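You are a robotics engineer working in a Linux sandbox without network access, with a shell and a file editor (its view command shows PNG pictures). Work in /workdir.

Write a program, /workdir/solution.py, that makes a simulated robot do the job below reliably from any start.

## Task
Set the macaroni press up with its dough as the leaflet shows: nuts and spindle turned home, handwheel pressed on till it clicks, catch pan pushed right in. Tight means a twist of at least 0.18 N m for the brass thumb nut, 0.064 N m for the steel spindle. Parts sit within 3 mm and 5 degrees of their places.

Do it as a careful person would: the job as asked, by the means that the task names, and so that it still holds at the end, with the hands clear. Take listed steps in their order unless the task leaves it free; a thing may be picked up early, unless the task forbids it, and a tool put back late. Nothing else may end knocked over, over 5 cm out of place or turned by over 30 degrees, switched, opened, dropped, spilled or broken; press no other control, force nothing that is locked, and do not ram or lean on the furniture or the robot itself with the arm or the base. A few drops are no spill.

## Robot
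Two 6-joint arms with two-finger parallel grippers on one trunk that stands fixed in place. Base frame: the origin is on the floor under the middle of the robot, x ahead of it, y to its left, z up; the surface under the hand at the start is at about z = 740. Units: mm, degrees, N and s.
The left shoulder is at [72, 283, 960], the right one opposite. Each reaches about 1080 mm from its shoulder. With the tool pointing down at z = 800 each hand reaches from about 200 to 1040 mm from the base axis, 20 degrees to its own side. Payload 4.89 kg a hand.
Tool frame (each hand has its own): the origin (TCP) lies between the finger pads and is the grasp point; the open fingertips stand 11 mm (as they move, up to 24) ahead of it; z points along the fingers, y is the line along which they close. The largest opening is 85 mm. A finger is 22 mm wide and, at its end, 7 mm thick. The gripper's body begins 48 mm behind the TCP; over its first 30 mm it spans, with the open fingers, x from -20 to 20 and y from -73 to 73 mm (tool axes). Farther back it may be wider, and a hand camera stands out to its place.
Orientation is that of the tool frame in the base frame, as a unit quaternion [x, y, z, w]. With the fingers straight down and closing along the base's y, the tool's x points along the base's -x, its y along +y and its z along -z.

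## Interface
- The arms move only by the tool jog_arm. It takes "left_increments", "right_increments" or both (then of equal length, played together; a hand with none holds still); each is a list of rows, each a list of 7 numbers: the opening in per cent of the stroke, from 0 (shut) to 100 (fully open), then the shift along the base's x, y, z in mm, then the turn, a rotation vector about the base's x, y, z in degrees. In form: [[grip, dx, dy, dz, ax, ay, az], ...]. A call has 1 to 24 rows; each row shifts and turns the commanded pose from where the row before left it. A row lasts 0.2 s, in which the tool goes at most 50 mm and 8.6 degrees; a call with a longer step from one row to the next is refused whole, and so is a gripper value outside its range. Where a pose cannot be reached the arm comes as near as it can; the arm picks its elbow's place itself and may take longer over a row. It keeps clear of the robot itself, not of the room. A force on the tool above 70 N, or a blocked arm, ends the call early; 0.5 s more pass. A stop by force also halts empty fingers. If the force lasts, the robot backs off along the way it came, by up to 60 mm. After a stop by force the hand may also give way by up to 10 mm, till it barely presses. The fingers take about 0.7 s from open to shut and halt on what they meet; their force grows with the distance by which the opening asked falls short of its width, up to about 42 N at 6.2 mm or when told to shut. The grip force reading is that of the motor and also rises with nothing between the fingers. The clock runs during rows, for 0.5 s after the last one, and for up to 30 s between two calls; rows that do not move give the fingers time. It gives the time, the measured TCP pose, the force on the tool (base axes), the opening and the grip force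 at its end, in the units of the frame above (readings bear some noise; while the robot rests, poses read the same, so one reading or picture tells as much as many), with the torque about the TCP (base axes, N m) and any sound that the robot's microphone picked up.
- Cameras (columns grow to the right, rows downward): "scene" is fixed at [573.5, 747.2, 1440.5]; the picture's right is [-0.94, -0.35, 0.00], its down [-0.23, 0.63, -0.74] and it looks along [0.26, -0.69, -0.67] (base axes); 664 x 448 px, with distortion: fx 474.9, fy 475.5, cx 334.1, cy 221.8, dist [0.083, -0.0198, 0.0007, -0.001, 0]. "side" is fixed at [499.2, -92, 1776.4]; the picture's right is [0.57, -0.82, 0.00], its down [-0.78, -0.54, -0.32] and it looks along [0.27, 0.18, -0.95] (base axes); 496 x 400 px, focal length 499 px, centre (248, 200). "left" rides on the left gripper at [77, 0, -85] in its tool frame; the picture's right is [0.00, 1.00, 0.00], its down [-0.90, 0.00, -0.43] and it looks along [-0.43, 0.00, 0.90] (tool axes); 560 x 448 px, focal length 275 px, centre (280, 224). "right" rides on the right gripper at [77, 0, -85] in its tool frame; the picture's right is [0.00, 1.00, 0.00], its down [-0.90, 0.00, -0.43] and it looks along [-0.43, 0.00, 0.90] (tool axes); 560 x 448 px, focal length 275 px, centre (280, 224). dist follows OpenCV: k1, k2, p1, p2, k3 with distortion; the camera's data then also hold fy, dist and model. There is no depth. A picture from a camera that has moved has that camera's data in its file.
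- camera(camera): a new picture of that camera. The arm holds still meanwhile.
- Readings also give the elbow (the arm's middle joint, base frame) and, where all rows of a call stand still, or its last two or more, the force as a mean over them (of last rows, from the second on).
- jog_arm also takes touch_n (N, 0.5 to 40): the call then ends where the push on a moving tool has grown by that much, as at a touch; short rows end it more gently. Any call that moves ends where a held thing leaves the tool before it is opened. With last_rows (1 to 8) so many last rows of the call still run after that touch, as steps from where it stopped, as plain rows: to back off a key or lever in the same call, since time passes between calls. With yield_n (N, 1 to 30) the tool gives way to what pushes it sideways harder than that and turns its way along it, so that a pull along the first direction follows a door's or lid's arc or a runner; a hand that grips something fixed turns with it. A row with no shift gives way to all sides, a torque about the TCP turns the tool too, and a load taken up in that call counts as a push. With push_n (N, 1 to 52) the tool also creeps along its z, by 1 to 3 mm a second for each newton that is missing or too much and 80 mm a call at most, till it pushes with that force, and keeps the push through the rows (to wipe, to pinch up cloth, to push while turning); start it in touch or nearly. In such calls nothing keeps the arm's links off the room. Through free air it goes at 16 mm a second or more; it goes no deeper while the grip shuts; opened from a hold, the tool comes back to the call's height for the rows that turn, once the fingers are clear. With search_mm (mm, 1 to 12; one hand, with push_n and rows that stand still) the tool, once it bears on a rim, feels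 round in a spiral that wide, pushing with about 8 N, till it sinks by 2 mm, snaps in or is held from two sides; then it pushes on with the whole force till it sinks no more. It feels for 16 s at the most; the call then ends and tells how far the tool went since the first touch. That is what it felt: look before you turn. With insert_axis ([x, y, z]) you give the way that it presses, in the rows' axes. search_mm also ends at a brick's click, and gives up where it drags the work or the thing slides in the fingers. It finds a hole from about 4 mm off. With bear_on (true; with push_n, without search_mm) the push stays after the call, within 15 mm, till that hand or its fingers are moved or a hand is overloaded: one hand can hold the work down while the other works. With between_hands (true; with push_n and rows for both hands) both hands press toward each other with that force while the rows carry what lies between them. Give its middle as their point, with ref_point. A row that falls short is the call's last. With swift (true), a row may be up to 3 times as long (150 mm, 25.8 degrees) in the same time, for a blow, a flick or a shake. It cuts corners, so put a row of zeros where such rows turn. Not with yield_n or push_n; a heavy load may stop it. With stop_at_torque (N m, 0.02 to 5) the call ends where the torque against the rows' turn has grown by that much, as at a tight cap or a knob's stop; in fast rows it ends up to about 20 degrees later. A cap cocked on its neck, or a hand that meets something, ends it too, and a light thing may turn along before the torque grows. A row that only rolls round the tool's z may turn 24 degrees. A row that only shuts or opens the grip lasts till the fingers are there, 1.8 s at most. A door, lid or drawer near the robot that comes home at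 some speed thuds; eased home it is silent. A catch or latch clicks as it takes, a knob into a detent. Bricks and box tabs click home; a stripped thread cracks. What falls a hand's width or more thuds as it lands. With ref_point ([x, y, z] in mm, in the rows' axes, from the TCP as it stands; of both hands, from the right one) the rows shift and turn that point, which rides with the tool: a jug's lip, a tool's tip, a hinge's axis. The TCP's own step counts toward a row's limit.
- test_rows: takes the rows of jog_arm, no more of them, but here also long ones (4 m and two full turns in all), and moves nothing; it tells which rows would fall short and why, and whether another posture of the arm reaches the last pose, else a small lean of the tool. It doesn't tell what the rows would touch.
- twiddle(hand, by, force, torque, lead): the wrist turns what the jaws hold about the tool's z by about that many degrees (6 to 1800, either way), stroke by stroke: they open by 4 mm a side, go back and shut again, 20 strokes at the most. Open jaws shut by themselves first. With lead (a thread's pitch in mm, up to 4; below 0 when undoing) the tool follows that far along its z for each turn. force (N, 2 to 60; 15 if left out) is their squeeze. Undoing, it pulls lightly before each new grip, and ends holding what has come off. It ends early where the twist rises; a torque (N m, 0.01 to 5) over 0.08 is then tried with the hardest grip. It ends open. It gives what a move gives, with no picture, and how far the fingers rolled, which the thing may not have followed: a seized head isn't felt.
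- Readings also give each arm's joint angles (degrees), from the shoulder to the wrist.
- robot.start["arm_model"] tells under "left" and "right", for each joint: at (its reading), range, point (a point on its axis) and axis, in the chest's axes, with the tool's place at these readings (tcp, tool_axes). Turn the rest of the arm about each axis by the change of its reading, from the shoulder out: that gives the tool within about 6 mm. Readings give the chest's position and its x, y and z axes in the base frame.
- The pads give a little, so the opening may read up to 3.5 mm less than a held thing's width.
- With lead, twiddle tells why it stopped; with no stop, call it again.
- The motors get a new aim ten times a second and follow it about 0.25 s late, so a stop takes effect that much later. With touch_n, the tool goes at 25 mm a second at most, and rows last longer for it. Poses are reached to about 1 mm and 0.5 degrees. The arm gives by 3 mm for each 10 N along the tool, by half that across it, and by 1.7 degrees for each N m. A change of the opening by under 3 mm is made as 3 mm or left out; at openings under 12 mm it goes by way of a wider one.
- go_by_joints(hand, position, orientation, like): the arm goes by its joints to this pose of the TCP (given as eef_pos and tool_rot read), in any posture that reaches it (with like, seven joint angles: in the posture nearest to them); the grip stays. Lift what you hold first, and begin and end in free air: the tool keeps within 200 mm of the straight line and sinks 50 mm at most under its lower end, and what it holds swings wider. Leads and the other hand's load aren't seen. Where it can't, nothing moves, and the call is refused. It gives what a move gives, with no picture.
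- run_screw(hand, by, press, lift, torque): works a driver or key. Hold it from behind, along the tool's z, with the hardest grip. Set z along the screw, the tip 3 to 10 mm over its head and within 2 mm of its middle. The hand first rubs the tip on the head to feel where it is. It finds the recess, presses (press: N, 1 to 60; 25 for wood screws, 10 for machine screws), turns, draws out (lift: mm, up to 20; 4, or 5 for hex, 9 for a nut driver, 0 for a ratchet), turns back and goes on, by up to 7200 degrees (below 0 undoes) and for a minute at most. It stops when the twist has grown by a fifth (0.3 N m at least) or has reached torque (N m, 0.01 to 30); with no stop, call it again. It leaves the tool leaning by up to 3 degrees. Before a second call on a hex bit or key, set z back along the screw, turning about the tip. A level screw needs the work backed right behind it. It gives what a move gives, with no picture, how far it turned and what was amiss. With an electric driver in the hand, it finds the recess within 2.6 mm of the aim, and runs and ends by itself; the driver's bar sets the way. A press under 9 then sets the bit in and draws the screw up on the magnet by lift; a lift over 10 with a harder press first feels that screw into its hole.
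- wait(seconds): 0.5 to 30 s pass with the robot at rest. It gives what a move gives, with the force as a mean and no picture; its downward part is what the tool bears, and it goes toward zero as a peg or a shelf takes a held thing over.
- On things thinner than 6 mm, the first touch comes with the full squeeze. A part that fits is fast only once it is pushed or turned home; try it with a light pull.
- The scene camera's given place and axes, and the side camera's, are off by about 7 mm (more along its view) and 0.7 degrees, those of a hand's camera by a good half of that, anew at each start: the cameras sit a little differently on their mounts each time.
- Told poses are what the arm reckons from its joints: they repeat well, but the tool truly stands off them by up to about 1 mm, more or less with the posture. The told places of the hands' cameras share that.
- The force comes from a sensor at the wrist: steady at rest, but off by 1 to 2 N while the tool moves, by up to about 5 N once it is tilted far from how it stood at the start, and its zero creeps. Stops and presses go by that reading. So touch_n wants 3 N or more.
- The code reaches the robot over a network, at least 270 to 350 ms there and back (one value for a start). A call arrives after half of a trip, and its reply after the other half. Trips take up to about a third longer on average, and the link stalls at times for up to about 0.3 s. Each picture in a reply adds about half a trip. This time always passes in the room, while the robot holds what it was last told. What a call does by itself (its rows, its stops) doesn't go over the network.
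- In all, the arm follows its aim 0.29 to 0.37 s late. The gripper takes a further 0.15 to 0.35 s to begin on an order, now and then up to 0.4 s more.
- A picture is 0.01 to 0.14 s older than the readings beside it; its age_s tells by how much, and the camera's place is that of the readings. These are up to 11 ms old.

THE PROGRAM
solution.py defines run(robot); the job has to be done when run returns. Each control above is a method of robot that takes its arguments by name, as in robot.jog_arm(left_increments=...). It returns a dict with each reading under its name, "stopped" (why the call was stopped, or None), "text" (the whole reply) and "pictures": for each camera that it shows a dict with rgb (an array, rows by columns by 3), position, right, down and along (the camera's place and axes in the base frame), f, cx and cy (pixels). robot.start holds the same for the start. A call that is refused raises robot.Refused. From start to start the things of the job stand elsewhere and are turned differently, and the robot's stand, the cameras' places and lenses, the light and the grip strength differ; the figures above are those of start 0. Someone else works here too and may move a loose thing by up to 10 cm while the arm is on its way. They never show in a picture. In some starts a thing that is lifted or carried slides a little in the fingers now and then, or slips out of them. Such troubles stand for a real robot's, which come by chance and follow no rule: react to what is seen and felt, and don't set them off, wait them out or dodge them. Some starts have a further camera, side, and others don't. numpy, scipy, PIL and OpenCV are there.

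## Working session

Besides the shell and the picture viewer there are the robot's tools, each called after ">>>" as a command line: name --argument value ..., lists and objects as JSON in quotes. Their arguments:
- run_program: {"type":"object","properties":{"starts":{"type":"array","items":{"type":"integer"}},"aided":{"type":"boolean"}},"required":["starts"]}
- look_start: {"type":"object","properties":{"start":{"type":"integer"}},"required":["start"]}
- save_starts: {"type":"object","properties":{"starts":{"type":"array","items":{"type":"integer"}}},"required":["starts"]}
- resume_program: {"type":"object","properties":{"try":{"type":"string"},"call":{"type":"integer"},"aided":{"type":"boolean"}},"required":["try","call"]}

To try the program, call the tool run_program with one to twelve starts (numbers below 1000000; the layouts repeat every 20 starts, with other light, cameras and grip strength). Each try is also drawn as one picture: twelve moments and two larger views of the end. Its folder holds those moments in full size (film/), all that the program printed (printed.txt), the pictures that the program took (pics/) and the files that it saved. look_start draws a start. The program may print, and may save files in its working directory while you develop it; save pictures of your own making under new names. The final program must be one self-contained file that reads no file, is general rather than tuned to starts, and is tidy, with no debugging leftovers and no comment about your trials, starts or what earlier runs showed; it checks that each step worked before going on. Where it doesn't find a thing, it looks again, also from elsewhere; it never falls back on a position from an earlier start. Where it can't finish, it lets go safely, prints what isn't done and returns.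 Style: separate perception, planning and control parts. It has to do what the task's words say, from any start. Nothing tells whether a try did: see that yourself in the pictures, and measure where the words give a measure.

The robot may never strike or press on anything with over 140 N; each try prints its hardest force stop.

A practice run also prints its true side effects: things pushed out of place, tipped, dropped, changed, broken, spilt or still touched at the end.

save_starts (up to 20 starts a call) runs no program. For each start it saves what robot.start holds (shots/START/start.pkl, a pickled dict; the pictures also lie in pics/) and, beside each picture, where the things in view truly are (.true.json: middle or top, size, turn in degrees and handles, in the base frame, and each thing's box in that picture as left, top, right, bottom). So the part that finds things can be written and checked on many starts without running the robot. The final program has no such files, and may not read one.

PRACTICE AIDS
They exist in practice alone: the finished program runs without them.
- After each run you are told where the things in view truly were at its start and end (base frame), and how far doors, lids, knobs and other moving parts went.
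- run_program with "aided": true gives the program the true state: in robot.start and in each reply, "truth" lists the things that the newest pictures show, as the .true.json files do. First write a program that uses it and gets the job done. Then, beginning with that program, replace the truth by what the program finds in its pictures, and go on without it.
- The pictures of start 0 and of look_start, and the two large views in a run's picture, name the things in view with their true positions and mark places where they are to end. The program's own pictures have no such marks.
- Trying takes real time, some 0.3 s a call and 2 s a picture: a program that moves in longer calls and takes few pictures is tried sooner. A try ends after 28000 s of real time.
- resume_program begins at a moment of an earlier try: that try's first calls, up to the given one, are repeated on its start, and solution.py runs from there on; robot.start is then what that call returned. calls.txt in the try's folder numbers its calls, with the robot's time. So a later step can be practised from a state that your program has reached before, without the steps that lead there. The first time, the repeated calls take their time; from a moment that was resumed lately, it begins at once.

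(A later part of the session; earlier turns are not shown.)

>>> run_program --starts '[350,351,352,353,354,355,356,357,358,359]'

```text
start 350: the program ran to its end; ended at 1113 s after 442 calls; force stops 0; side effects: none; picture: runs/044_start350/film.png
truly, at the start (base frame, mm): red press stand middle [632.0, -85.0, 837.0], turned -180.0 degrees; brass macaroni die middle [605.0, 198.0, 757.0], turned -30.0 degrees; steel barrel middle [729.0, 84.0, 786.0], turned -92.0 degrees; pasta dough middle [468.0, 225.0, 764.0], turned 93.0 degrees; white plunger middle [647.0, 86.0, 763.0], turned -92.0 degrees; red press bridge middle [512.0, -241.0, 755.0], turned -33.0 degrees; steel catch pan middle [728.0, 233.0, 758.0], turned 71.0 degrees; brass thumb nut middle [663.0, -309.0, 757.0], turned -134.0 degrees; brass thumb nut middle [592.0, -382.0, 757.0], turned 167.0 degrees; steel spindle middle [720.0, -365.0, 792.0], turned -90.0 degrees; black handwheel middle [754.0, -231.0, 762.0], turned -117.0 degrees; fittings board middle [640.0, -310.0, 759.0], turned -90.0 degrees; dough board middle [646.0, 131.0, 744.0], turned -92.0 degrees; blue t-shirt middle [648.0, 504.0, 784.0], its own corners (two of the hem, then the upper outer ends) [[759.0, 508.0, 743.0], [645.0, 505.0, 741.0], [748.0, 575.0, 741.0], [723.0, 445.0, 741.0]], the middle of its top edge [525.0, 536.0, 743.0], 12% lying open; red napkin middle [619.0, -609.0, 758.0], its own corners [[614.0, -694.0, 741.0], [532.0, -575.0, 741.0], [562.0, -563.0, 741.0], [718.0, -576.0, 741.0]], 29% lying open; press leaflet middle [915.0, 122.0, 873.0], turned -91.0 degrees
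truly, at the end (base frame, mm): red press stand middle [632.0, -85.0, 837.0], turned -180.0 degrees; brass macaroni die middle [632.0, -106.0, 814.0], turned -45.0 degrees; steel barrel middle [632.0, -105.0, 847.0], turned -92.0 degrees; pasta dough middle [633.0, -105.0, 849.0], turned 101.0 degrees; white plunger middle [632.0, -106.0, 891.0], turned -106.0 degrees; red press bridge middle [632.0, -106.0, 915.0], turned 0.0 degrees; steel catch pan middle [632.0, -88.0, 764.0], turned -179.0 degrees; brass thumb nut middle [568.0, -106.0, 930.0], turned 10.0 degrees; brass thumb nut middle [696.0, -105.0, 930.0], turned -85.0 degrees; steel spindle middle [632.0, -106.0, 950.0], turned -147.0 degrees; black handwheel middle [632.0, -106.0, 995.0], turned -102.0 degrees; blue t-shirt middle [648.0, 504.0, 784.0], its own corners (two of the hem, then the upper outer ends) [[759.0, 508.0, 743.0], [645.0, 505.0, 741.0], [748.0, 575.0, 741.0], [723.0, 445.0, 741.0]], the middle of its top edge [525.0, 536.0, 743.0], 12% lying open; fittings board middle [640.0, -310.0, 759.0], turned -90.0 degrees; red napkin middle [619.0, -609.0, 758.0], its own corners [[614.0, -694.0, 741.0], [532.0, -575.0, 741.0], [562.0, -563.0, 741.0], [718.0, -576.0, 741.0]], 29% lying open
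pan: stopped in row 8 (left hand): the held thing left the tool; the commanded pose is now the measured one

start 351: the program ran to its end; ended at 1164 s after 482 calls; force stops 0; side effects: none; picture: runs/044_start351/film.png
truly, at the start (base frame, mm): red press stand middle [681.0, -29.0, 837.0], turned 168.0 degrees; brass macaroni die middle [587.0, 138.0, 757.0], turned 140.0 degrees; steel barrel middle [775.0, 165.0, 786.0], turned -90.0 degrees; pasta dough middle [599.0, 366.0, 764.0], turned 5.0 degrees; white plunger middle [693.0, 142.0, 763.0], turned -143.0 degrees; red press bridge middle [598.0, -253.0, 756.0], turned -93.0 degrees; steel catch pan middle [747.0, 262.0, 759.0], turned -90.0 degrees; brass thumb nut middle [718.0, -205.0, 757.0], turned 70.0 degrees; brass thumb nut middle [685.0, -362.0, 750.0], turned -115.0 degrees; steel spindle middle [764.0, -317.0, 792.0], turned -93.0 degrees; black handwheel middle [808.0, -228.0, 762.0], turned 166.0 degrees; dough board middle [690.0, 210.0, 744.0], turned -90.0 degrees; fittings board middle [688.0, -257.0, 759.0], turned -93.0 degrees; blue t-shirt middle [698.0, 554.0, 784.0], its own corners (two of the hem, then the upper outer ends) [[809.0, 558.0, 743.0], [695.0, 555.0, 741.0], [798.0, 625.0, 741.0], [773.0, 495.0, 741.0]], the middle of its top edge [575.0, 586.0, 743.0], 12% lying open; press leaflet middle [951.0, 131.0, 873.0], turned -88.0 degrees
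truly, at the end (base frame, mm): red press stand middle [681.0, -29.0, 837.0], turned 167.0 degrees; brass macaroni die middle [677.0, -48.0, 814.0], turned 108.0 degrees; steel barrel middle [676.0, -48.0, 847.0], turned -91.0 degrees; pasta dough middle [677.0, -49.0, 849.0], turned -68.0 degrees; white plunger middle [676.0, -47.0, 891.0], turned -156.0 degrees; red press bridge middle [676.0, -48.0, 915.0], turned 167.0 degrees; steel catch pan middle [681.0, -31.0, 764.0], turned 168.0 degrees; brass thumb nut middle [739.0, -62.0, 930.0], turned 176.0 degrees; brass thumb nut middle [614.0, -34.0, 930.0], turned 58.0 degrees; steel spindle middle [676.0, -48.0, 950.0], turned -154.0 degrees; black handwheel middle [676.0, -48.0, 995.0], turned -176.0 degrees; blue t-shirt middle [698.0, 554.0, 784.0], its own corners (two of the hem, then the upper outer ends) [[809.0, 558.0, 743.0], [695.0, 555.0, 741.0], [798.0, 625.0, 741.0], [773.0, 495.0, 741.0]], the middle of its top edge [575.0, 586.0, 743.0], 12% lying open; red napkin middle [669.0, -559.0, 758.0], its own corners [[664.0, -644.0, 741.0], [582.0, -525.0, 741.0], [612.0, -513.0, 741.0], [768.0, -526.0, 741.0]], 29% lying open; fittings board middle [688.0, -257.0, 759.0], turned -93.0 degrees; dough board middle [690.0, 210.0, 744.0], turned -90.0 degrees
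dough: stopped in row 10 (left hand): the held thing left the tool; the commanded pose is now the measured one
nut: stopped in row 21 (right hand): the held thing left the tool; the commanded pose is now the measured one

start 352: the program ran to its end; ended at 989 s after 382 calls; force stops 0; side effects: none; picture: runs/044_start352/film.png
truly, at the start (base frame, mm): red press stand middle [650.0, -37.0, 837.0], turned -158.0 degrees; brass macaroni die middle [615.0, 170.0, 757.0], turned -75.0 degrees; steel barrel middle [781.0, 166.0, 786.0], turned -145.0 degrees; pasta dough middle [578.0, 263.0, 776.0], turned -168.0 degrees; white plunger middle [690.0, 152.0, 763.0], turned -3.0 degrees; red press bridge middle [562.0, -208.0, 756.0], turned 9.0 degrees; steel catch pan middle [742.0, 307.0, 759.0], turned -109.0 degrees; brass thumb nut middle [709.0, -234.0, 757.0], turned -28.0 degrees; brass thumb nut middle [661.0, -341.0, 757.0], turned 111.0 degrees; steel spindle middle [762.0, -325.0, 792.0], turned -91.0 degrees; black handwheel middle [792.0, -242.0, 762.0], turned 13.0 degrees; dough board middle [686.0, 230.0, 744.0], turned -89.0 degrees; blue t-shirt middle [698.0, 554.0, 784.0], its own corners (two of the hem, then the upper outer ends) [[809.0, 558.0, 743.0], [695.0, 555.0, 741.0], [798.0, 625.0, 741.0], [773.0, 495.0, 741.0]], the middle of its top edge [575.0, 586.0, 743.0], 12% lying open; press leaflet middle [948.0, 161.0, 873.0], turned -87.0 degrees; fittings board middle [684.0, -268.0, 759.0], turned -91.0 degrees
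truly, at the end (base frame, mm): red press stand middle [650.0, -37.0, 837.0], turned -158.0 degrees; brass macaroni die middle [658.0, -56.0, 814.0], turned -68.0 degrees; steel barrel middle [657.0, -56.0, 847.0], turned -123.0 degrees; pasta dough middle [657.0, -55.0, 849.0], turned -178.0 degrees; white plunger middle [657.0, -56.0, 891.0], turned -20.0 degrees; red press bridge middle [657.0, -55.0, 915.0], turned 22.0 degrees; steel catch pan middle [650.0, -40.0, 764.0], turned -158.0 degrees; brass thumb nut middle [598.0, -79.0, 930.0], turned 91.0 degrees; brass thumb nut middle [717.0, -32.0, 930.0], turned -133.0 degrees; steel spindle middle [657.0, -55.0, 950.0], turned -120.0 degrees; black handwheel middle [657.0, -55.0, 995.0], turned 20.0 degrees; blue t-shirt middle [698.0, 554.0, 784.0], its own corners (two of the hem, then the upper outer ends) [[809.0, 558.0, 743.0], [695.0, 555.0, 741.0], [798.0, 625.0, 741.0], [773.0, 495.0, 741.0]], the middle of its top edge [575.0, 586.0, 743.0], 12% lying open; red napkin middle [669.0, -559.0, 758.0], its own corners [[664.0, -644.0, 741.0], [582.0, -525.0, 741.0], [612.0, -513.0, 741.0], [768.0, -526.0, 741.0]], 29% lying open; fittings board middle [684.0, -268.0, 759.0], turned -91.0 degrees; dough board middle [686.0, 230.0, 744.0], turned -89.0 degrees

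start 353: the program ran to its end; ended at 976 s after 394 calls; force stops 0; side effects: none; picture: runs/044_start353/film.png
truly, at the start (base frame, mm): red press stand middle [621.0, 33.0, 837.0], turned -168.0 degrees; brass macaroni die middle [548.0, 230.0, 757.0], turned -92.0 degrees; steel barrel middle [740.0, 226.0, 786.0], turned -64.0 degrees; pasta dough middle [531.0, 323.0, 776.0], turned -17.0 degrees; white plunger middle [622.0, 212.0, 763.0], turned 29.0 degrees; red press bridge middle [550.0, -210.0, 756.0], turned -90.0 degrees; steel catch pan middle [667.0, 351.0, 759.0], turned -133.0 degrees; brass thumb nut middle [637.0, -181.0, 757.0], turned 2.0 degrees; brass thumb nut middle [610.0, -340.0, 748.0], turned 52.0 degrees; steel spindle middle [720.0, -265.0, 792.0], turned -90.0 degrees; black handwheel middle [689.0, -116.0, 762.0], turned 76.0 degrees; fittings board middle [640.0, -210.0, 759.0], turned -90.0 degrees; dough board middle [629.0, 272.0, 744.0], turned -92.0 degrees; red napkin middle [619.0, -509.0, 758.0], its own corners [[614.0, -594.0, 741.0], [532.0, -475.0, 741.0], [562.0, -463.0, 741.0], [718.0, -476.0, 741.0]], 29% lying open; blue t-shirt middle [648.0, 604.0, 784.0], its own corners (two of the hem, then the upper outer ends) [[759.0, 608.0, 743.0], [645.0, 605.0, 741.0], [748.0, 675.0, 741.0], [723.0, 545.0, 741.0]], the middle of its top edge [525.0, 636.0, 743.0], 12% lying open; pasta basket middle [775.0, 439.0, 1472.0], turned -90.0 degrees
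truly, at the end (base frame, mm): red press stand middle [621.0, 33.0, 837.0], turned -168.0 degrees; brass macaroni die middle [624.0, 13.0, 814.0], turned -80.0 degrees; steel barrel middle [624.0, 13.0, 847.0], turned -67.0 degrees; pasta dough middle [623.0, 13.0, 849.0], turned -38.0 degrees; white plunger middle [625.0, 13.0, 891.0], turned 11.0 degrees; red press bridge middle [625.0, 14.0, 915.0], turned -168.0 degrees; steel catch pan middle [621.0, 31.0, 764.0], turned -167.0 degrees; brass thumb nut middle [562.0, 0.0, 930.0], turned 94.0 degrees; brass thumb nut middle [687.0, 26.0, 930.0], turned -177.0 degrees; steel spindle middle [625.0, 14.0, 950.0], turned -132.0 degrees; black handwheel middle [625.0, 14.0, 995.0], turned 89.0 degrees; red napkin middle [619.0, -509.0, 758.0], its own corners [[614.0, -594.0, 741.0], [532.0, -475.0, 741.0], [562.0, -463.0, 741.0], [718.0, -476.0, 741.0]], 29% lying open; blue t-shirt middle [648.0, 604.0, 784.0], its own corners (two of the hem, then the upper outer ends) [[759.0, 608.0, 743.0], [645.0, 605.0, 741.0], [748.0, 675.0, 741.0], [723.0, 545.0, 741.0]], the middle of its top edge [525.0, 636.0, 743.0], 12% lying open; dough board middle [629.0, 272.0, 744.0], turned -92.0 degrees; fittings board middle [640.0, -210.0, 759.0], turned -90.0 degrees
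bridge: stopped in row 6 (right hand): the held thing left the tool; the commanded pose is now the measured one

start 354: the program ran to its end; ended at 1050 s after 420 calls; force stops 0; side effects: none; picture: runs/044_start354/film.png
truly, at the start (base frame, mm): red press stand middle [644.0, 62.0, 837.0], turned -22.0 degrees; brass macaroni die middle [599.0, 246.0, 757.0], turned 163.0 degrees; steel barrel middle [802.0, 242.0, 786.0], turned -128.0 degrees; pasta dough middle [539.0, 453.0, 764.0], turned -146.0 degrees; white plunger middle [661.0, 368.0, 763.0], turned 60.0 degrees; red press bridge middle [600.0, -160.0, 756.0], turned -90.0 degrees; steel catch pan middle [782.0, 374.0, 759.0], turned -55.0 degrees; brass thumb nut middle [707.0, -97.0, 757.0], turned -120.0 degrees; brass thumb nut middle [616.0, -289.0, 748.0], turned -48.0 degrees; steel spindle middle [770.0, -215.0, 792.0], turned -90.0 degrees; black handwheel middle [801.0, -140.0, 762.0], turned -79.0 degrees; fittings board middle [690.0, -160.0, 759.0], turned -90.0 degrees; dough board middle [690.0, 310.0, 744.0], turned -90.0 degrees; blue t-shirt middle [698.0, 654.0, 784.0], its own corners (two of the hem, then the upper outer ends) [[809.0, 658.0, 743.0], [695.0, 655.0, 741.0], [798.0, 725.0, 741.0], [773.0, 595.0, 741.0]], the middle of its top edge [575.0, 686.0, 743.0], 12% lying open; red napkin middle [669.0, -459.0, 758.0], its own corners [[664.0, -544.0, 741.0], [582.0, -425.0, 741.0], [612.0, -413.0, 741.0], [768.0, -426.0, 741.0]], 29% lying open
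truly, at the end (base frame, mm): red press stand middle [644.0, 62.0, 837.0], turned -22.0 degrees; brass macaroni die middle [651.0, 81.0, 814.0], turned -162.0 degrees; steel barrel middle [651.0, 81.0, 847.0], turned -150.0 degrees; pasta dough middle [652.0, 81.0, 849.0], turned -86.0 degrees; white plunger middle [651.0, 80.0, 891.0], turned 23.0 degrees; red press bridge middle [652.0, 80.0, 915.0], turned 158.0 degrees; steel catch pan middle [646.0, 65.0, 764.0], turned -23.0 degrees; brass thumb nut middle [592.0, 105.0, 930.0], turned 12.0 degrees; brass thumb nut middle [711.0, 57.0, 930.0], turned 96.0 degrees; steel spindle middle [652.0, 80.0, 950.0], turned -103.0 degrees; black handwheel middle [652.0, 80.0, 995.0], turned -71.0 degrees; red napkin middle [669.0, -459.0, 758.0], its own corners [[664.0, -544.0, 741.0], [582.0, -425.0, 741.0], [612.0, -413.0, 741.0], [768.0, -426.0, 741.0]], 29% lying open; dough board middle [690.0, 310.0, 744.0], turned -90.0 degrees; blue t-shirt middle [698.0, 654.0, 784.0], its own corners (two of the hem, then the upper outer ends) [[809.0, 658.0, 743.0], [695.0, 655.0, 741.0], [798.0, 725.0, 741.0], [773.0, 595.0, 741.0]], the middle of its top edge [575.0, 686.0, 743.0], 12% lying open

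start 355: the program ran to its end; ended at 1018 s after 409 calls; force stops 0; side effects: none; picture: runs/044_start355/film.png
truly, at the start (base frame, mm): red press stand middle [600.0, -32.0, 837.0], turned -164.0 degrees; brass macaroni die middle [616.0, 135.0, 757.0], turned -78.0 degrees; steel barrel middle [788.0, 184.0, 786.0], turned 92.0 degrees; pasta dough middle [610.0, 244.0, 776.0], turned 22.0 degrees; white plunger middle [692.0, 165.0, 763.0], turned -90.0 degrees; red press bridge middle [562.0, -262.0, 755.0], turned 48.0 degrees; steel catch pan middle [730.0, 297.0, 759.0], turned -116.0 degrees; brass thumb nut middle [668.0, -200.0, 757.0], turned 12.0 degrees; brass thumb nut middle [691.0, -332.0, 757.0], turned 119.0 degrees; steel spindle middle [770.0, -315.0, 792.0], turned -90.0 degrees; black handwheel middle [766.0, -178.0, 762.0], turned -126.0 degrees; fittings board middle [690.0, -260.0, 759.0], turned -90.0 degrees; dough board middle [690.0, 210.0, 744.0], turned -90.0 degrees; blue t-shirt middle [698.0, 554.0, 784.0], its own corners (two of the hem, then the upper outer ends) [[809.0, 558.0, 743.0], [695.0, 555.0, 741.0], [798.0, 625.0, 741.0], [773.0, 495.0, 741.0]], the middle of its top edge [575.0, 586.0, 743.0], 12% lying open
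truly, at the end (base frame, mm): red press stand middle [600.0, -32.0, 837.0], turned -164.0 degrees; brass macaroni die middle [606.0, -52.0, 814.0], turned -72.0 degrees; steel barrel middle [606.0, -52.0, 847.0], turned 108.0 degrees; pasta dough middle [605.0, -51.0, 849.0], turned 10.0 degrees; white plunger middle [605.0, -51.0, 891.0], turned -89.0 degrees; red press bridge middle [605.0, -52.0, 915.0], turned 16.0 degrees; steel catch pan middle [600.0, -34.0, 764.0], turned -162.0 degrees; brass thumb nut middle [667.0, -33.0, 930.0], turned 103.0 degrees; brass thumb nut middle [544.0, -69.0, 930.0], turned -124.0 degrees; steel spindle middle [605.0, -52.0, 950.0], turned -128.0 degrees; black handwheel middle [605.0, -52.0, 995.0], turned -124.0 degrees; blue t-shirt middle [698.0, 554.0, 784.0], its own corners (two of the hem, then the upper outer ends) [[809.0, 558.0, 743.0], [695.0, 555.0, 741.0], [798.0, 625.0, 741.0], [773.0, 495.0, 741.0]], the middle of its top edge [575.0, 586.0, 743.0], 12% lying open; red napkin middle [669.0, -559.0, 758.0], its own corners [[664.0, -644.0, 741.0], [582.0, -525.0, 741.0], [612.0, -513.0, 741.0], [768.0, -526.0, 741.0]], 29% lying open; fittings board middle [690.0, -260.0, 759.0], turned -90.0 degrees; dough board middle [690.0, 210.0, 744.0], turned -90.0 degrees
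nut: the fingers missed it

start 356: the program ran to its end; ended at 1217 s after 501 calls; force stops 0; side effects: none; picture: runs/044_start356/film.png
truly, at the start (base frame, mm): red press stand middle [553.0, 99.0, 837.0], turned 171.0 degrees; brass macaroni die middle [475.0, 253.0, 757.0], turned 64.0 degrees; steel barrel middle [685.0, 257.0, 786.0], turned -9.0 degrees; pasta dough middle [488.0, 400.0, 776.0], turned -46.0 degrees; white plunger middle [592.0, 265.0, 763.0], turned -90.0 degrees; red press bridge middle [464.0, -111.0, 755.0], turned 29.0 degrees; steel catch pan middle [636.0, 394.0, 759.0], turned 91.0 degrees; brass thumb nut middle [605.0, -68.0, 757.0], turned 137.0 degrees; brass thumb nut middle [558.0, -235.0, 757.0], turned 88.0 degrees; steel spindle middle [659.0, -217.0, 792.0], turned -97.0 degrees; black handwheel middle [633.0, -156.0, 762.0], turned -79.0 degrees; dough board middle [590.0, 310.0, 744.0], turned -90.0 degrees; blue t-shirt middle [597.0, 655.0, 784.0], its own corners (two of the hem, then the upper outer ends) [[709.0, 658.0, 743.0], [595.0, 655.0, 741.0], [697.0, 726.0, 741.0], [673.0, 595.0, 741.0]], the middle of its top edge [474.0, 686.0, 743.0], 12% lying open; fittings board middle [585.0, -153.0, 759.0], turned -97.0 degrees; press leaflet middle [868.0, 243.0, 873.0], turned -86.0 degrees; sauce ramekin middle [688.0, -213.0, 1450.0], turned -90.0 degrees
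truly, at the end (base frame, mm): red press stand middle [554.0, 99.0, 837.0], turned 171.0 degrees; brass macaroni die middle [550.0, 79.0, 814.0], turned 68.0 degrees; steel barrel middle [550.0, 80.0, 847.0], turned -18.0 degrees; pasta dough middle [552.0, 79.0, 849.0], turned -72.0 degrees; white plunger middle [551.0, 79.0, 891.0], turned -114.0 degrees; red press bridge middle [551.0, 79.0, 915.0], turned -9.0 degrees; steel catch pan middle [554.0, 97.0, 764.0], turned 172.0 degrees; brass thumb nut middle [614.0, 70.0, 930.0], turned -115.0 degrees; brass thumb nut middle [487.0, 89.0, 930.0], turned -132.0 degrees; steel spindle middle [551.0, 79.0, 950.0], turned -91.0 degrees; black handwheel middle [551.0, 79.0, 995.0], turned -12.0 degrees; red napkin middle [569.0, -458.0, 758.0], its own corners [[564.0, -543.0, 741.0], [482.0, -425.0, 741.0], [512.0, -413.0, 741.0], [669.0, -425.0, 741.0]], 29% lying open; dough board middle [590.0, 310.0, 744.0], turned -90.0 degrees; blue t-shirt middle [597.0, 655.0, 784.0], its own corners (two of the hem, then the upper outer ends) [[709.0, 658.0, 743.0], [595.0, 655.0, 741.0], [697.0, 726.0, 741.0], [673.0, 595.0, 741.0]], the middle of its top edge [474.0, 686.0, 743.0], 12% lying open; fittings board middle [585.0, -153.0, 759.0], turned -97.0 degrees
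bridge: stopped in row 6 (right hand): the held thing left the tool; the commanded pose is now the measured one
nut: it was moved
nut: stopped in row 14 (right hand): the held thing left the tool; the commanded pose is now the measured one
pan: stopped in row 5 (left hand): the held thing left the tool; the commanded pose is now the measured one
pan: stopped in row 5 (left hand): the held thing left the tool; the commanded pose is now the measured one

start 357: the program ran to its end; ended at 1057 s after 402 calls; force stops 0; side effects: none; picture: runs/044_start357/film.png
truly, at the start (base frame, mm): red press stand middle [715.0, -30.0, 837.0], turned 12.0 degrees; brass macaroni die middle [573.0, 139.0, 757.0], turned -84.0 degrees; steel barrel middle [776.0, 157.0, 786.0], turned -91.0 degrees; pasta dough middle [603.0, 236.0, 776.0], turned -58.0 degrees; white plunger middle [693.0, 159.0, 763.0], turned -91.0 degrees; red press bridge middle [592.0, -254.0, 756.0], turned -94.0 degrees; steel catch pan middle [721.0, 304.0, 758.0], turned -7.0 degrees; brass thumb nut middle [691.0, -176.0, 757.0], turned 167.0 degrees; brass thumb nut middle [660.0, -343.0, 757.0], turned 177.0 degrees; steel spindle middle [758.0, -319.0, 792.0], turned -94.0 degrees; black handwheel middle [759.0, -259.0, 762.0], turned 79.0 degrees; dough board middle [692.0, 204.0, 744.0], turned -91.0 degrees; fittings board middle [682.0, -259.0, 759.0], turned -94.0 degrees; blue t-shirt middle [698.0, 554.0, 784.0], its own corners (two of the hem, then the upper outer ends) [[809.0, 558.0, 743.0], [695.0, 555.0, 741.0], [798.0, 625.0, 741.0], [773.0, 495.0, 741.0]], the middle of its top edge [575.0, 586.0, 743.0], 12% lying open; press leaflet middle [957.0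, 129.0, 873.0], turned -89.0 degrees; red napkin middle [669.0, -559.0, 758.0], its own corners [[664.0, -644.0, 741.0], [582.0, -525.0, 741.0], [612.0, -513.0, 741.0], [768.0, -526.0, 741.0]], 29% lying open
truly, at the end (base frame, mm): red press stand middle [715.0, -31.0, 837.0], turned 12.0 degrees; brass macaroni die middle [711.0, -11.0, 814.0], turned -42.0 degrees; steel barrel middle [712.0, -12.0, 847.0], turned -79.0 degrees; pasta dough middle [711.0, -11.0, 849.0], turned -63.0 degrees; white plunger middle [711.0, -12.0, 891.0], turned -94.0 degrees; red press bridge middle [711.0, -12.0, 915.0], turned 12.0 degrees; steel catch pan middle [714.0, -28.0, 764.0], turned 12.0 degrees; brass thumb nut middle [648.0, -25.0, 930.0], turned -82.0 degrees; brass thumb nut middle [774.0, 2.0, 930.0], turned -81.0 degrees; steel spindle middle [711.0, -12.0, 950.0], turned -127.0 degrees; black handwheel middle [711.0, -12.0, 995.0], turned 46.0 degrees; blue t-shirt middle [698.0, 554.0, 784.0], its own corners (two of the hem, then the upper outer ends) [[809.0, 558.0, 743.0], [695.0, 555.0, 741.0], [798.0, 625.0, 741.0], [773.0, 495.0, 741.0]], the middle of its top edge [575.0, 586.0, 743.0], 12% lying open; red napkin middle [669.0, -559.0, 758.0], its own corners [[664.0, -644.0, 741.0], [582.0, -525.0, 741.0], [612.0, -513.0, 741.0], [768.0, -526.0, 741.0]], 29% lying open; fittings board middle [682.0, -259.0, 759.0], turned -94.0 degrees

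start 358: the program ran to its end; ended at 1197 s after 460 calls; force stops 0; side effects: none; picture: runs/044_start358/film.png
truly, at the start (base frame, mm): red press stand middle [767.0, 16.0, 837.0], turned 13.0 degrees; brass macaroni die middle [631.0, 233.0, 757.0], turned -89.0 degrees; steel barrel middle [859.0, 157.0, 782.0], turned -2.0 degrees; pasta dough middle [632.0, 334.0, 776.0], turned -38.0 degrees; white plunger middle [706.0, 181.0, 763.0], turned -88.0 degrees; red press bridge middle [673.0, -217.0, 756.0], turned -85.0 degrees; steel catch pan middle [795.0, 280.0, 759.0], turned 52.0 degrees; brass thumb nut middle [769.0, -213.0, 757.0], turned 89.0 degrees; brass thumb nut middle [708.0, -337.0, 748.0], turned 86.0 degrees; steel spindle middle [821.0, -251.0, 792.0], turned -86.0 degrees; black handwheel middle [808.0, -151.0, 762.0], turned -86.0 degrees; fittings board middle [737.0, -202.0, 759.0], turned -86.0 degrees; red napkin middle [719.0, -508.0, 758.0], its own corners [[714.0, -593.0, 741.0], [633.0, -475.0, 741.0], [662.0, -463.0, 741.0], [819.0, -475.0, 741.0]], 29% lying open; dough board middle [740.0, 260.0, 744.0], turned -90.0 degrees
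truly, at the end (base frame, mm): red press stand middle [767.0, 16.0, 837.0], turned 13.0 degrees; brass macaroni die middle [763.0, 35.0, 814.0], turned -31.0 degrees; steel barrel middle [762.0, 35.0, 847.0], turned -19.0 degrees; white plunger middle [763.0, 35.0, 891.0], turned -99.0 degrees; red press bridge middle [763.0, 36.0, 915.0], turned -167.0 degrees; steel catch pan middle [767.0, 18.0, 764.0], turned 12.0 degrees; brass thumb nut middle [700.0, 21.0, 930.0], turned -113.0 degrees; brass thumb nut middle [825.0, 49.0, 930.0], turned -142.0 degrees; steel spindle middle [763.0, 36.0, 950.0], turned -132.0 degrees; black handwheel middle [763.0, 36.0, 995.0], turned -59.0 degrees; red napkin middle [719.0, -508.0, 758.0], its own corners [[714.0, -593.0, 741.0], [633.0, -475.0, 741.0], [662.0, -463.0, 741.0], [819.0, -475.0, 741.0]], 29% lying open; blue t-shirt middle [747.0, 605.0, 784.0], its own corners (two of the hem, then the upper outer ends) [[859.0, 608.0, 743.0], [745.0, 605.0, 741.0], [847.0, 676.0, 741.0], [823.0, 545.0, 741.0]], the middle of its top edge [624.0, 636.0, 743.0], 12% lying open
barrel: stopped in row 6 (left hand): the held thing left the tool; the commanded pose is now the measured one

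start 359: the program ran to its end; ended at 1058 s after 417 calls; force stops 0; side effects: none; picture: runs/044_start359/film.png
truly, at the start (base frame, mm): red press stand middle [780.0, -85.0, 837.0], turned -87.0 degrees; brass macaroni die middle [657.0, 71.0, 757.0], turned 96.0 degrees; steel barrel middle [848.0, 124.0, 786.0], turned -69.0 degrees; pasta dough middle [612.0, 217.0, 776.0], turned 67.0 degrees; white plunger middle [733.0, 117.0, 763.0], turned -89.0 degrees; red press bridge middle [610.0, -310.0, 755.0], turned 123.0 degrees; steel catch pan middle [786.0, 215.0, 759.0], turned -89.0 degrees; brass thumb nut middle [742.0, -317.0, 757.0], turned -145.0 degrees; brass thumb nut middle [689.0, -439.0, 748.0], turned 117.0 degrees; steel spindle middle [820.0, -365.0, 792.0], turned -90.0 degrees; black handwheel middle [805.0, -298.0, 762.0], turned 85.0 degrees; fittings board middle [740.0, -310.0, 759.0], turned -90.0 degrees; dough board middle [730.0, 162.0, 744.0], turned -89.0 degrees; red napkin middle [719.0, -608.0, 758.0], its own corners [[714.0, -693.0, 741.0], [633.0, -575.0, 741.0], [662.0, -563.0, 741.0], [819.0, -575.0, 741.0]], 29% lying open
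truly, at the end (base frame, mm): red press stand middle [780.0, -85.0, 837.0], turned -87.0 degrees; brass macaroni die middle [800.0, -84.0, 814.0], turned 99.0 degrees; steel barrel middle [800.0, -84.0, 847.0], turned -125.0 degrees; pasta dough middle [800.0, -84.0, 849.0], turned 99.0 degrees; white plunger middle [800.0, -84.0, 891.0], turned -70.0 degrees; red press bridge middle [801.0, -84.0, 915.0], turned -87.0 degrees; steel catch pan middle [783.0, -84.0, 764.0], turned -86.0 degrees; brass thumb nut middle [796.0, -20.0, 930.0], turned -26.0 degrees; brass thumb nut middle [804.0, -148.0, 930.0], turned -150.0 degrees; steel spindle middle [801.0, -84.0, 950.0], turned -109.0 degrees; black handwheel middle [801.0, -84.0, 995.0], turned 131.0 degrees; blue t-shirt middle [747.0, 505.0, 784.0], its own corners (two of the hem, then the upper outer ends) [[859.0, 508.0, 743.0], [745.0, 505.0, 741.0], [847.0, 576.0, 741.0], [823.0, 445.0, 741.0]], the middle of its top edge [624.0, 536.0, 743.0], 12% lying open; fittings board middle [740.0, -310.0, 759.0], turned -90.0 degrees; red napkin middle [719.0, -608.0, 758.0], its own corners [[714.0, -693.0, 741.0], [633.0, -575.0, 741.0], [662.0, -563.0, 741.0], [819.0, -575.0, 741.0]], 29% lying open
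```

```bash
cd /workdir; grep -h SHORT runs/044_*/log.txt | sort -k3 -n -r | head; grep -c SHORT runs/044_*/log.txt; grep -i "dough" runs/044_start358/log.txt | cut -c1-180; grep -h "dough offset" runs/044_*/log.txt | cut -c1-100
```

```text
runs/044_start350/log.txt:0
runs/044_start351/log.txt:0
runs/044_start352/log.txt:0
runs/044_start353/log.txt:0
runs/044_start354/log.txt:0
runs/044_start355/log.txt:0
runs/044_start356/log.txt:0
runs/044_start357/log.txt:0
runs/044_start358/log.txt:0
runs/044_start359/log.txt:0
  68.8  search dough [10, 11, 12] ['0.79 [632.4 334.5 749.2] y-0 t0.8', '0.25 [609.6 308.3 760.1] y106 t92.1', '0.24 [632.  240.4 746.7] y0 t5.0']
 271.8  recognise dough [34, 35] 0.76 ev124 t0 [632.3 333.5 776.4] []
 300.8  held dough 0.68 [0. 0. 0. 0. 0. 0.] at [763.2  34.9 974.9] t0 []
 304.3  held dough 0.70 [0. 0. 0. 0. 0. 0.] at [763.9  34.1 922.3] t0 []
 316.8  lowered dough [ 0.3  0.5 -0.8] []
 322.8  seat check dough 0 []
 322.8 == dough: done
 325.8  dough offset [2.6 0.7] |2.7| barrel [1.2 0.7] [] [] []
 346.8  dough offset [1.5 0. ] |1.5| barrel [-0.8 -0.5] [] [] []
 346.8 == dough centred: done
 283.5  dough offset [0.6 0.3] |0.7| barrel [-0.1  0.4] [] [] []
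 342.6  dough offset [ 0.8 -1.2] |1.5| barrel [-0.4 -0.3] [] [] []
 219.6  dough offset [-0.6  0.3] |0.7| barrel [-0.4 -0.4] [] [] []
 222.1  dough offset [-1.9  0.5] |1.9| barrel [-0.1  0.5] [] [] []
 304.8  dough offset [ 1.5 -1.6] |2.2| barrel [-0.6 -0.5] [] [] []
 325.1  dough offset [0.2 0.2] |0.3| barrel [-0.7  0.8] [] [] []
 222.2  dough offset [-1.6  1.5] |2.2| barrel [-0.3 -0.2] [] [] []
 244.0  dough offset [-1.  1.] |1.4| barrel [ 1.  -1.1] [] [] []
 220.4  dough offset [1.4 0.2] |1.4| barrel [0.1 0.1] [] [] []
 227.2  dough offset [-1.3  1.6] |2.1| barrel [-0.7  0.5] [] [] []
 249.2  dough offset [-0.4  0.8] |0.9| barrel [ 0.9 -1.3] [] [] []
 325.8  dough offset [2.6 0.7] |2.7| barrel [1.2 0.7] [] [] []
 346.8  dough offset [1.5 0. ] |1.5| barrel [-0.8 -0.5] [] [] []
 234.1  dough offset [-1.   0.1] |1.0| barrel [-0.1 -0.1] [] [] []
```

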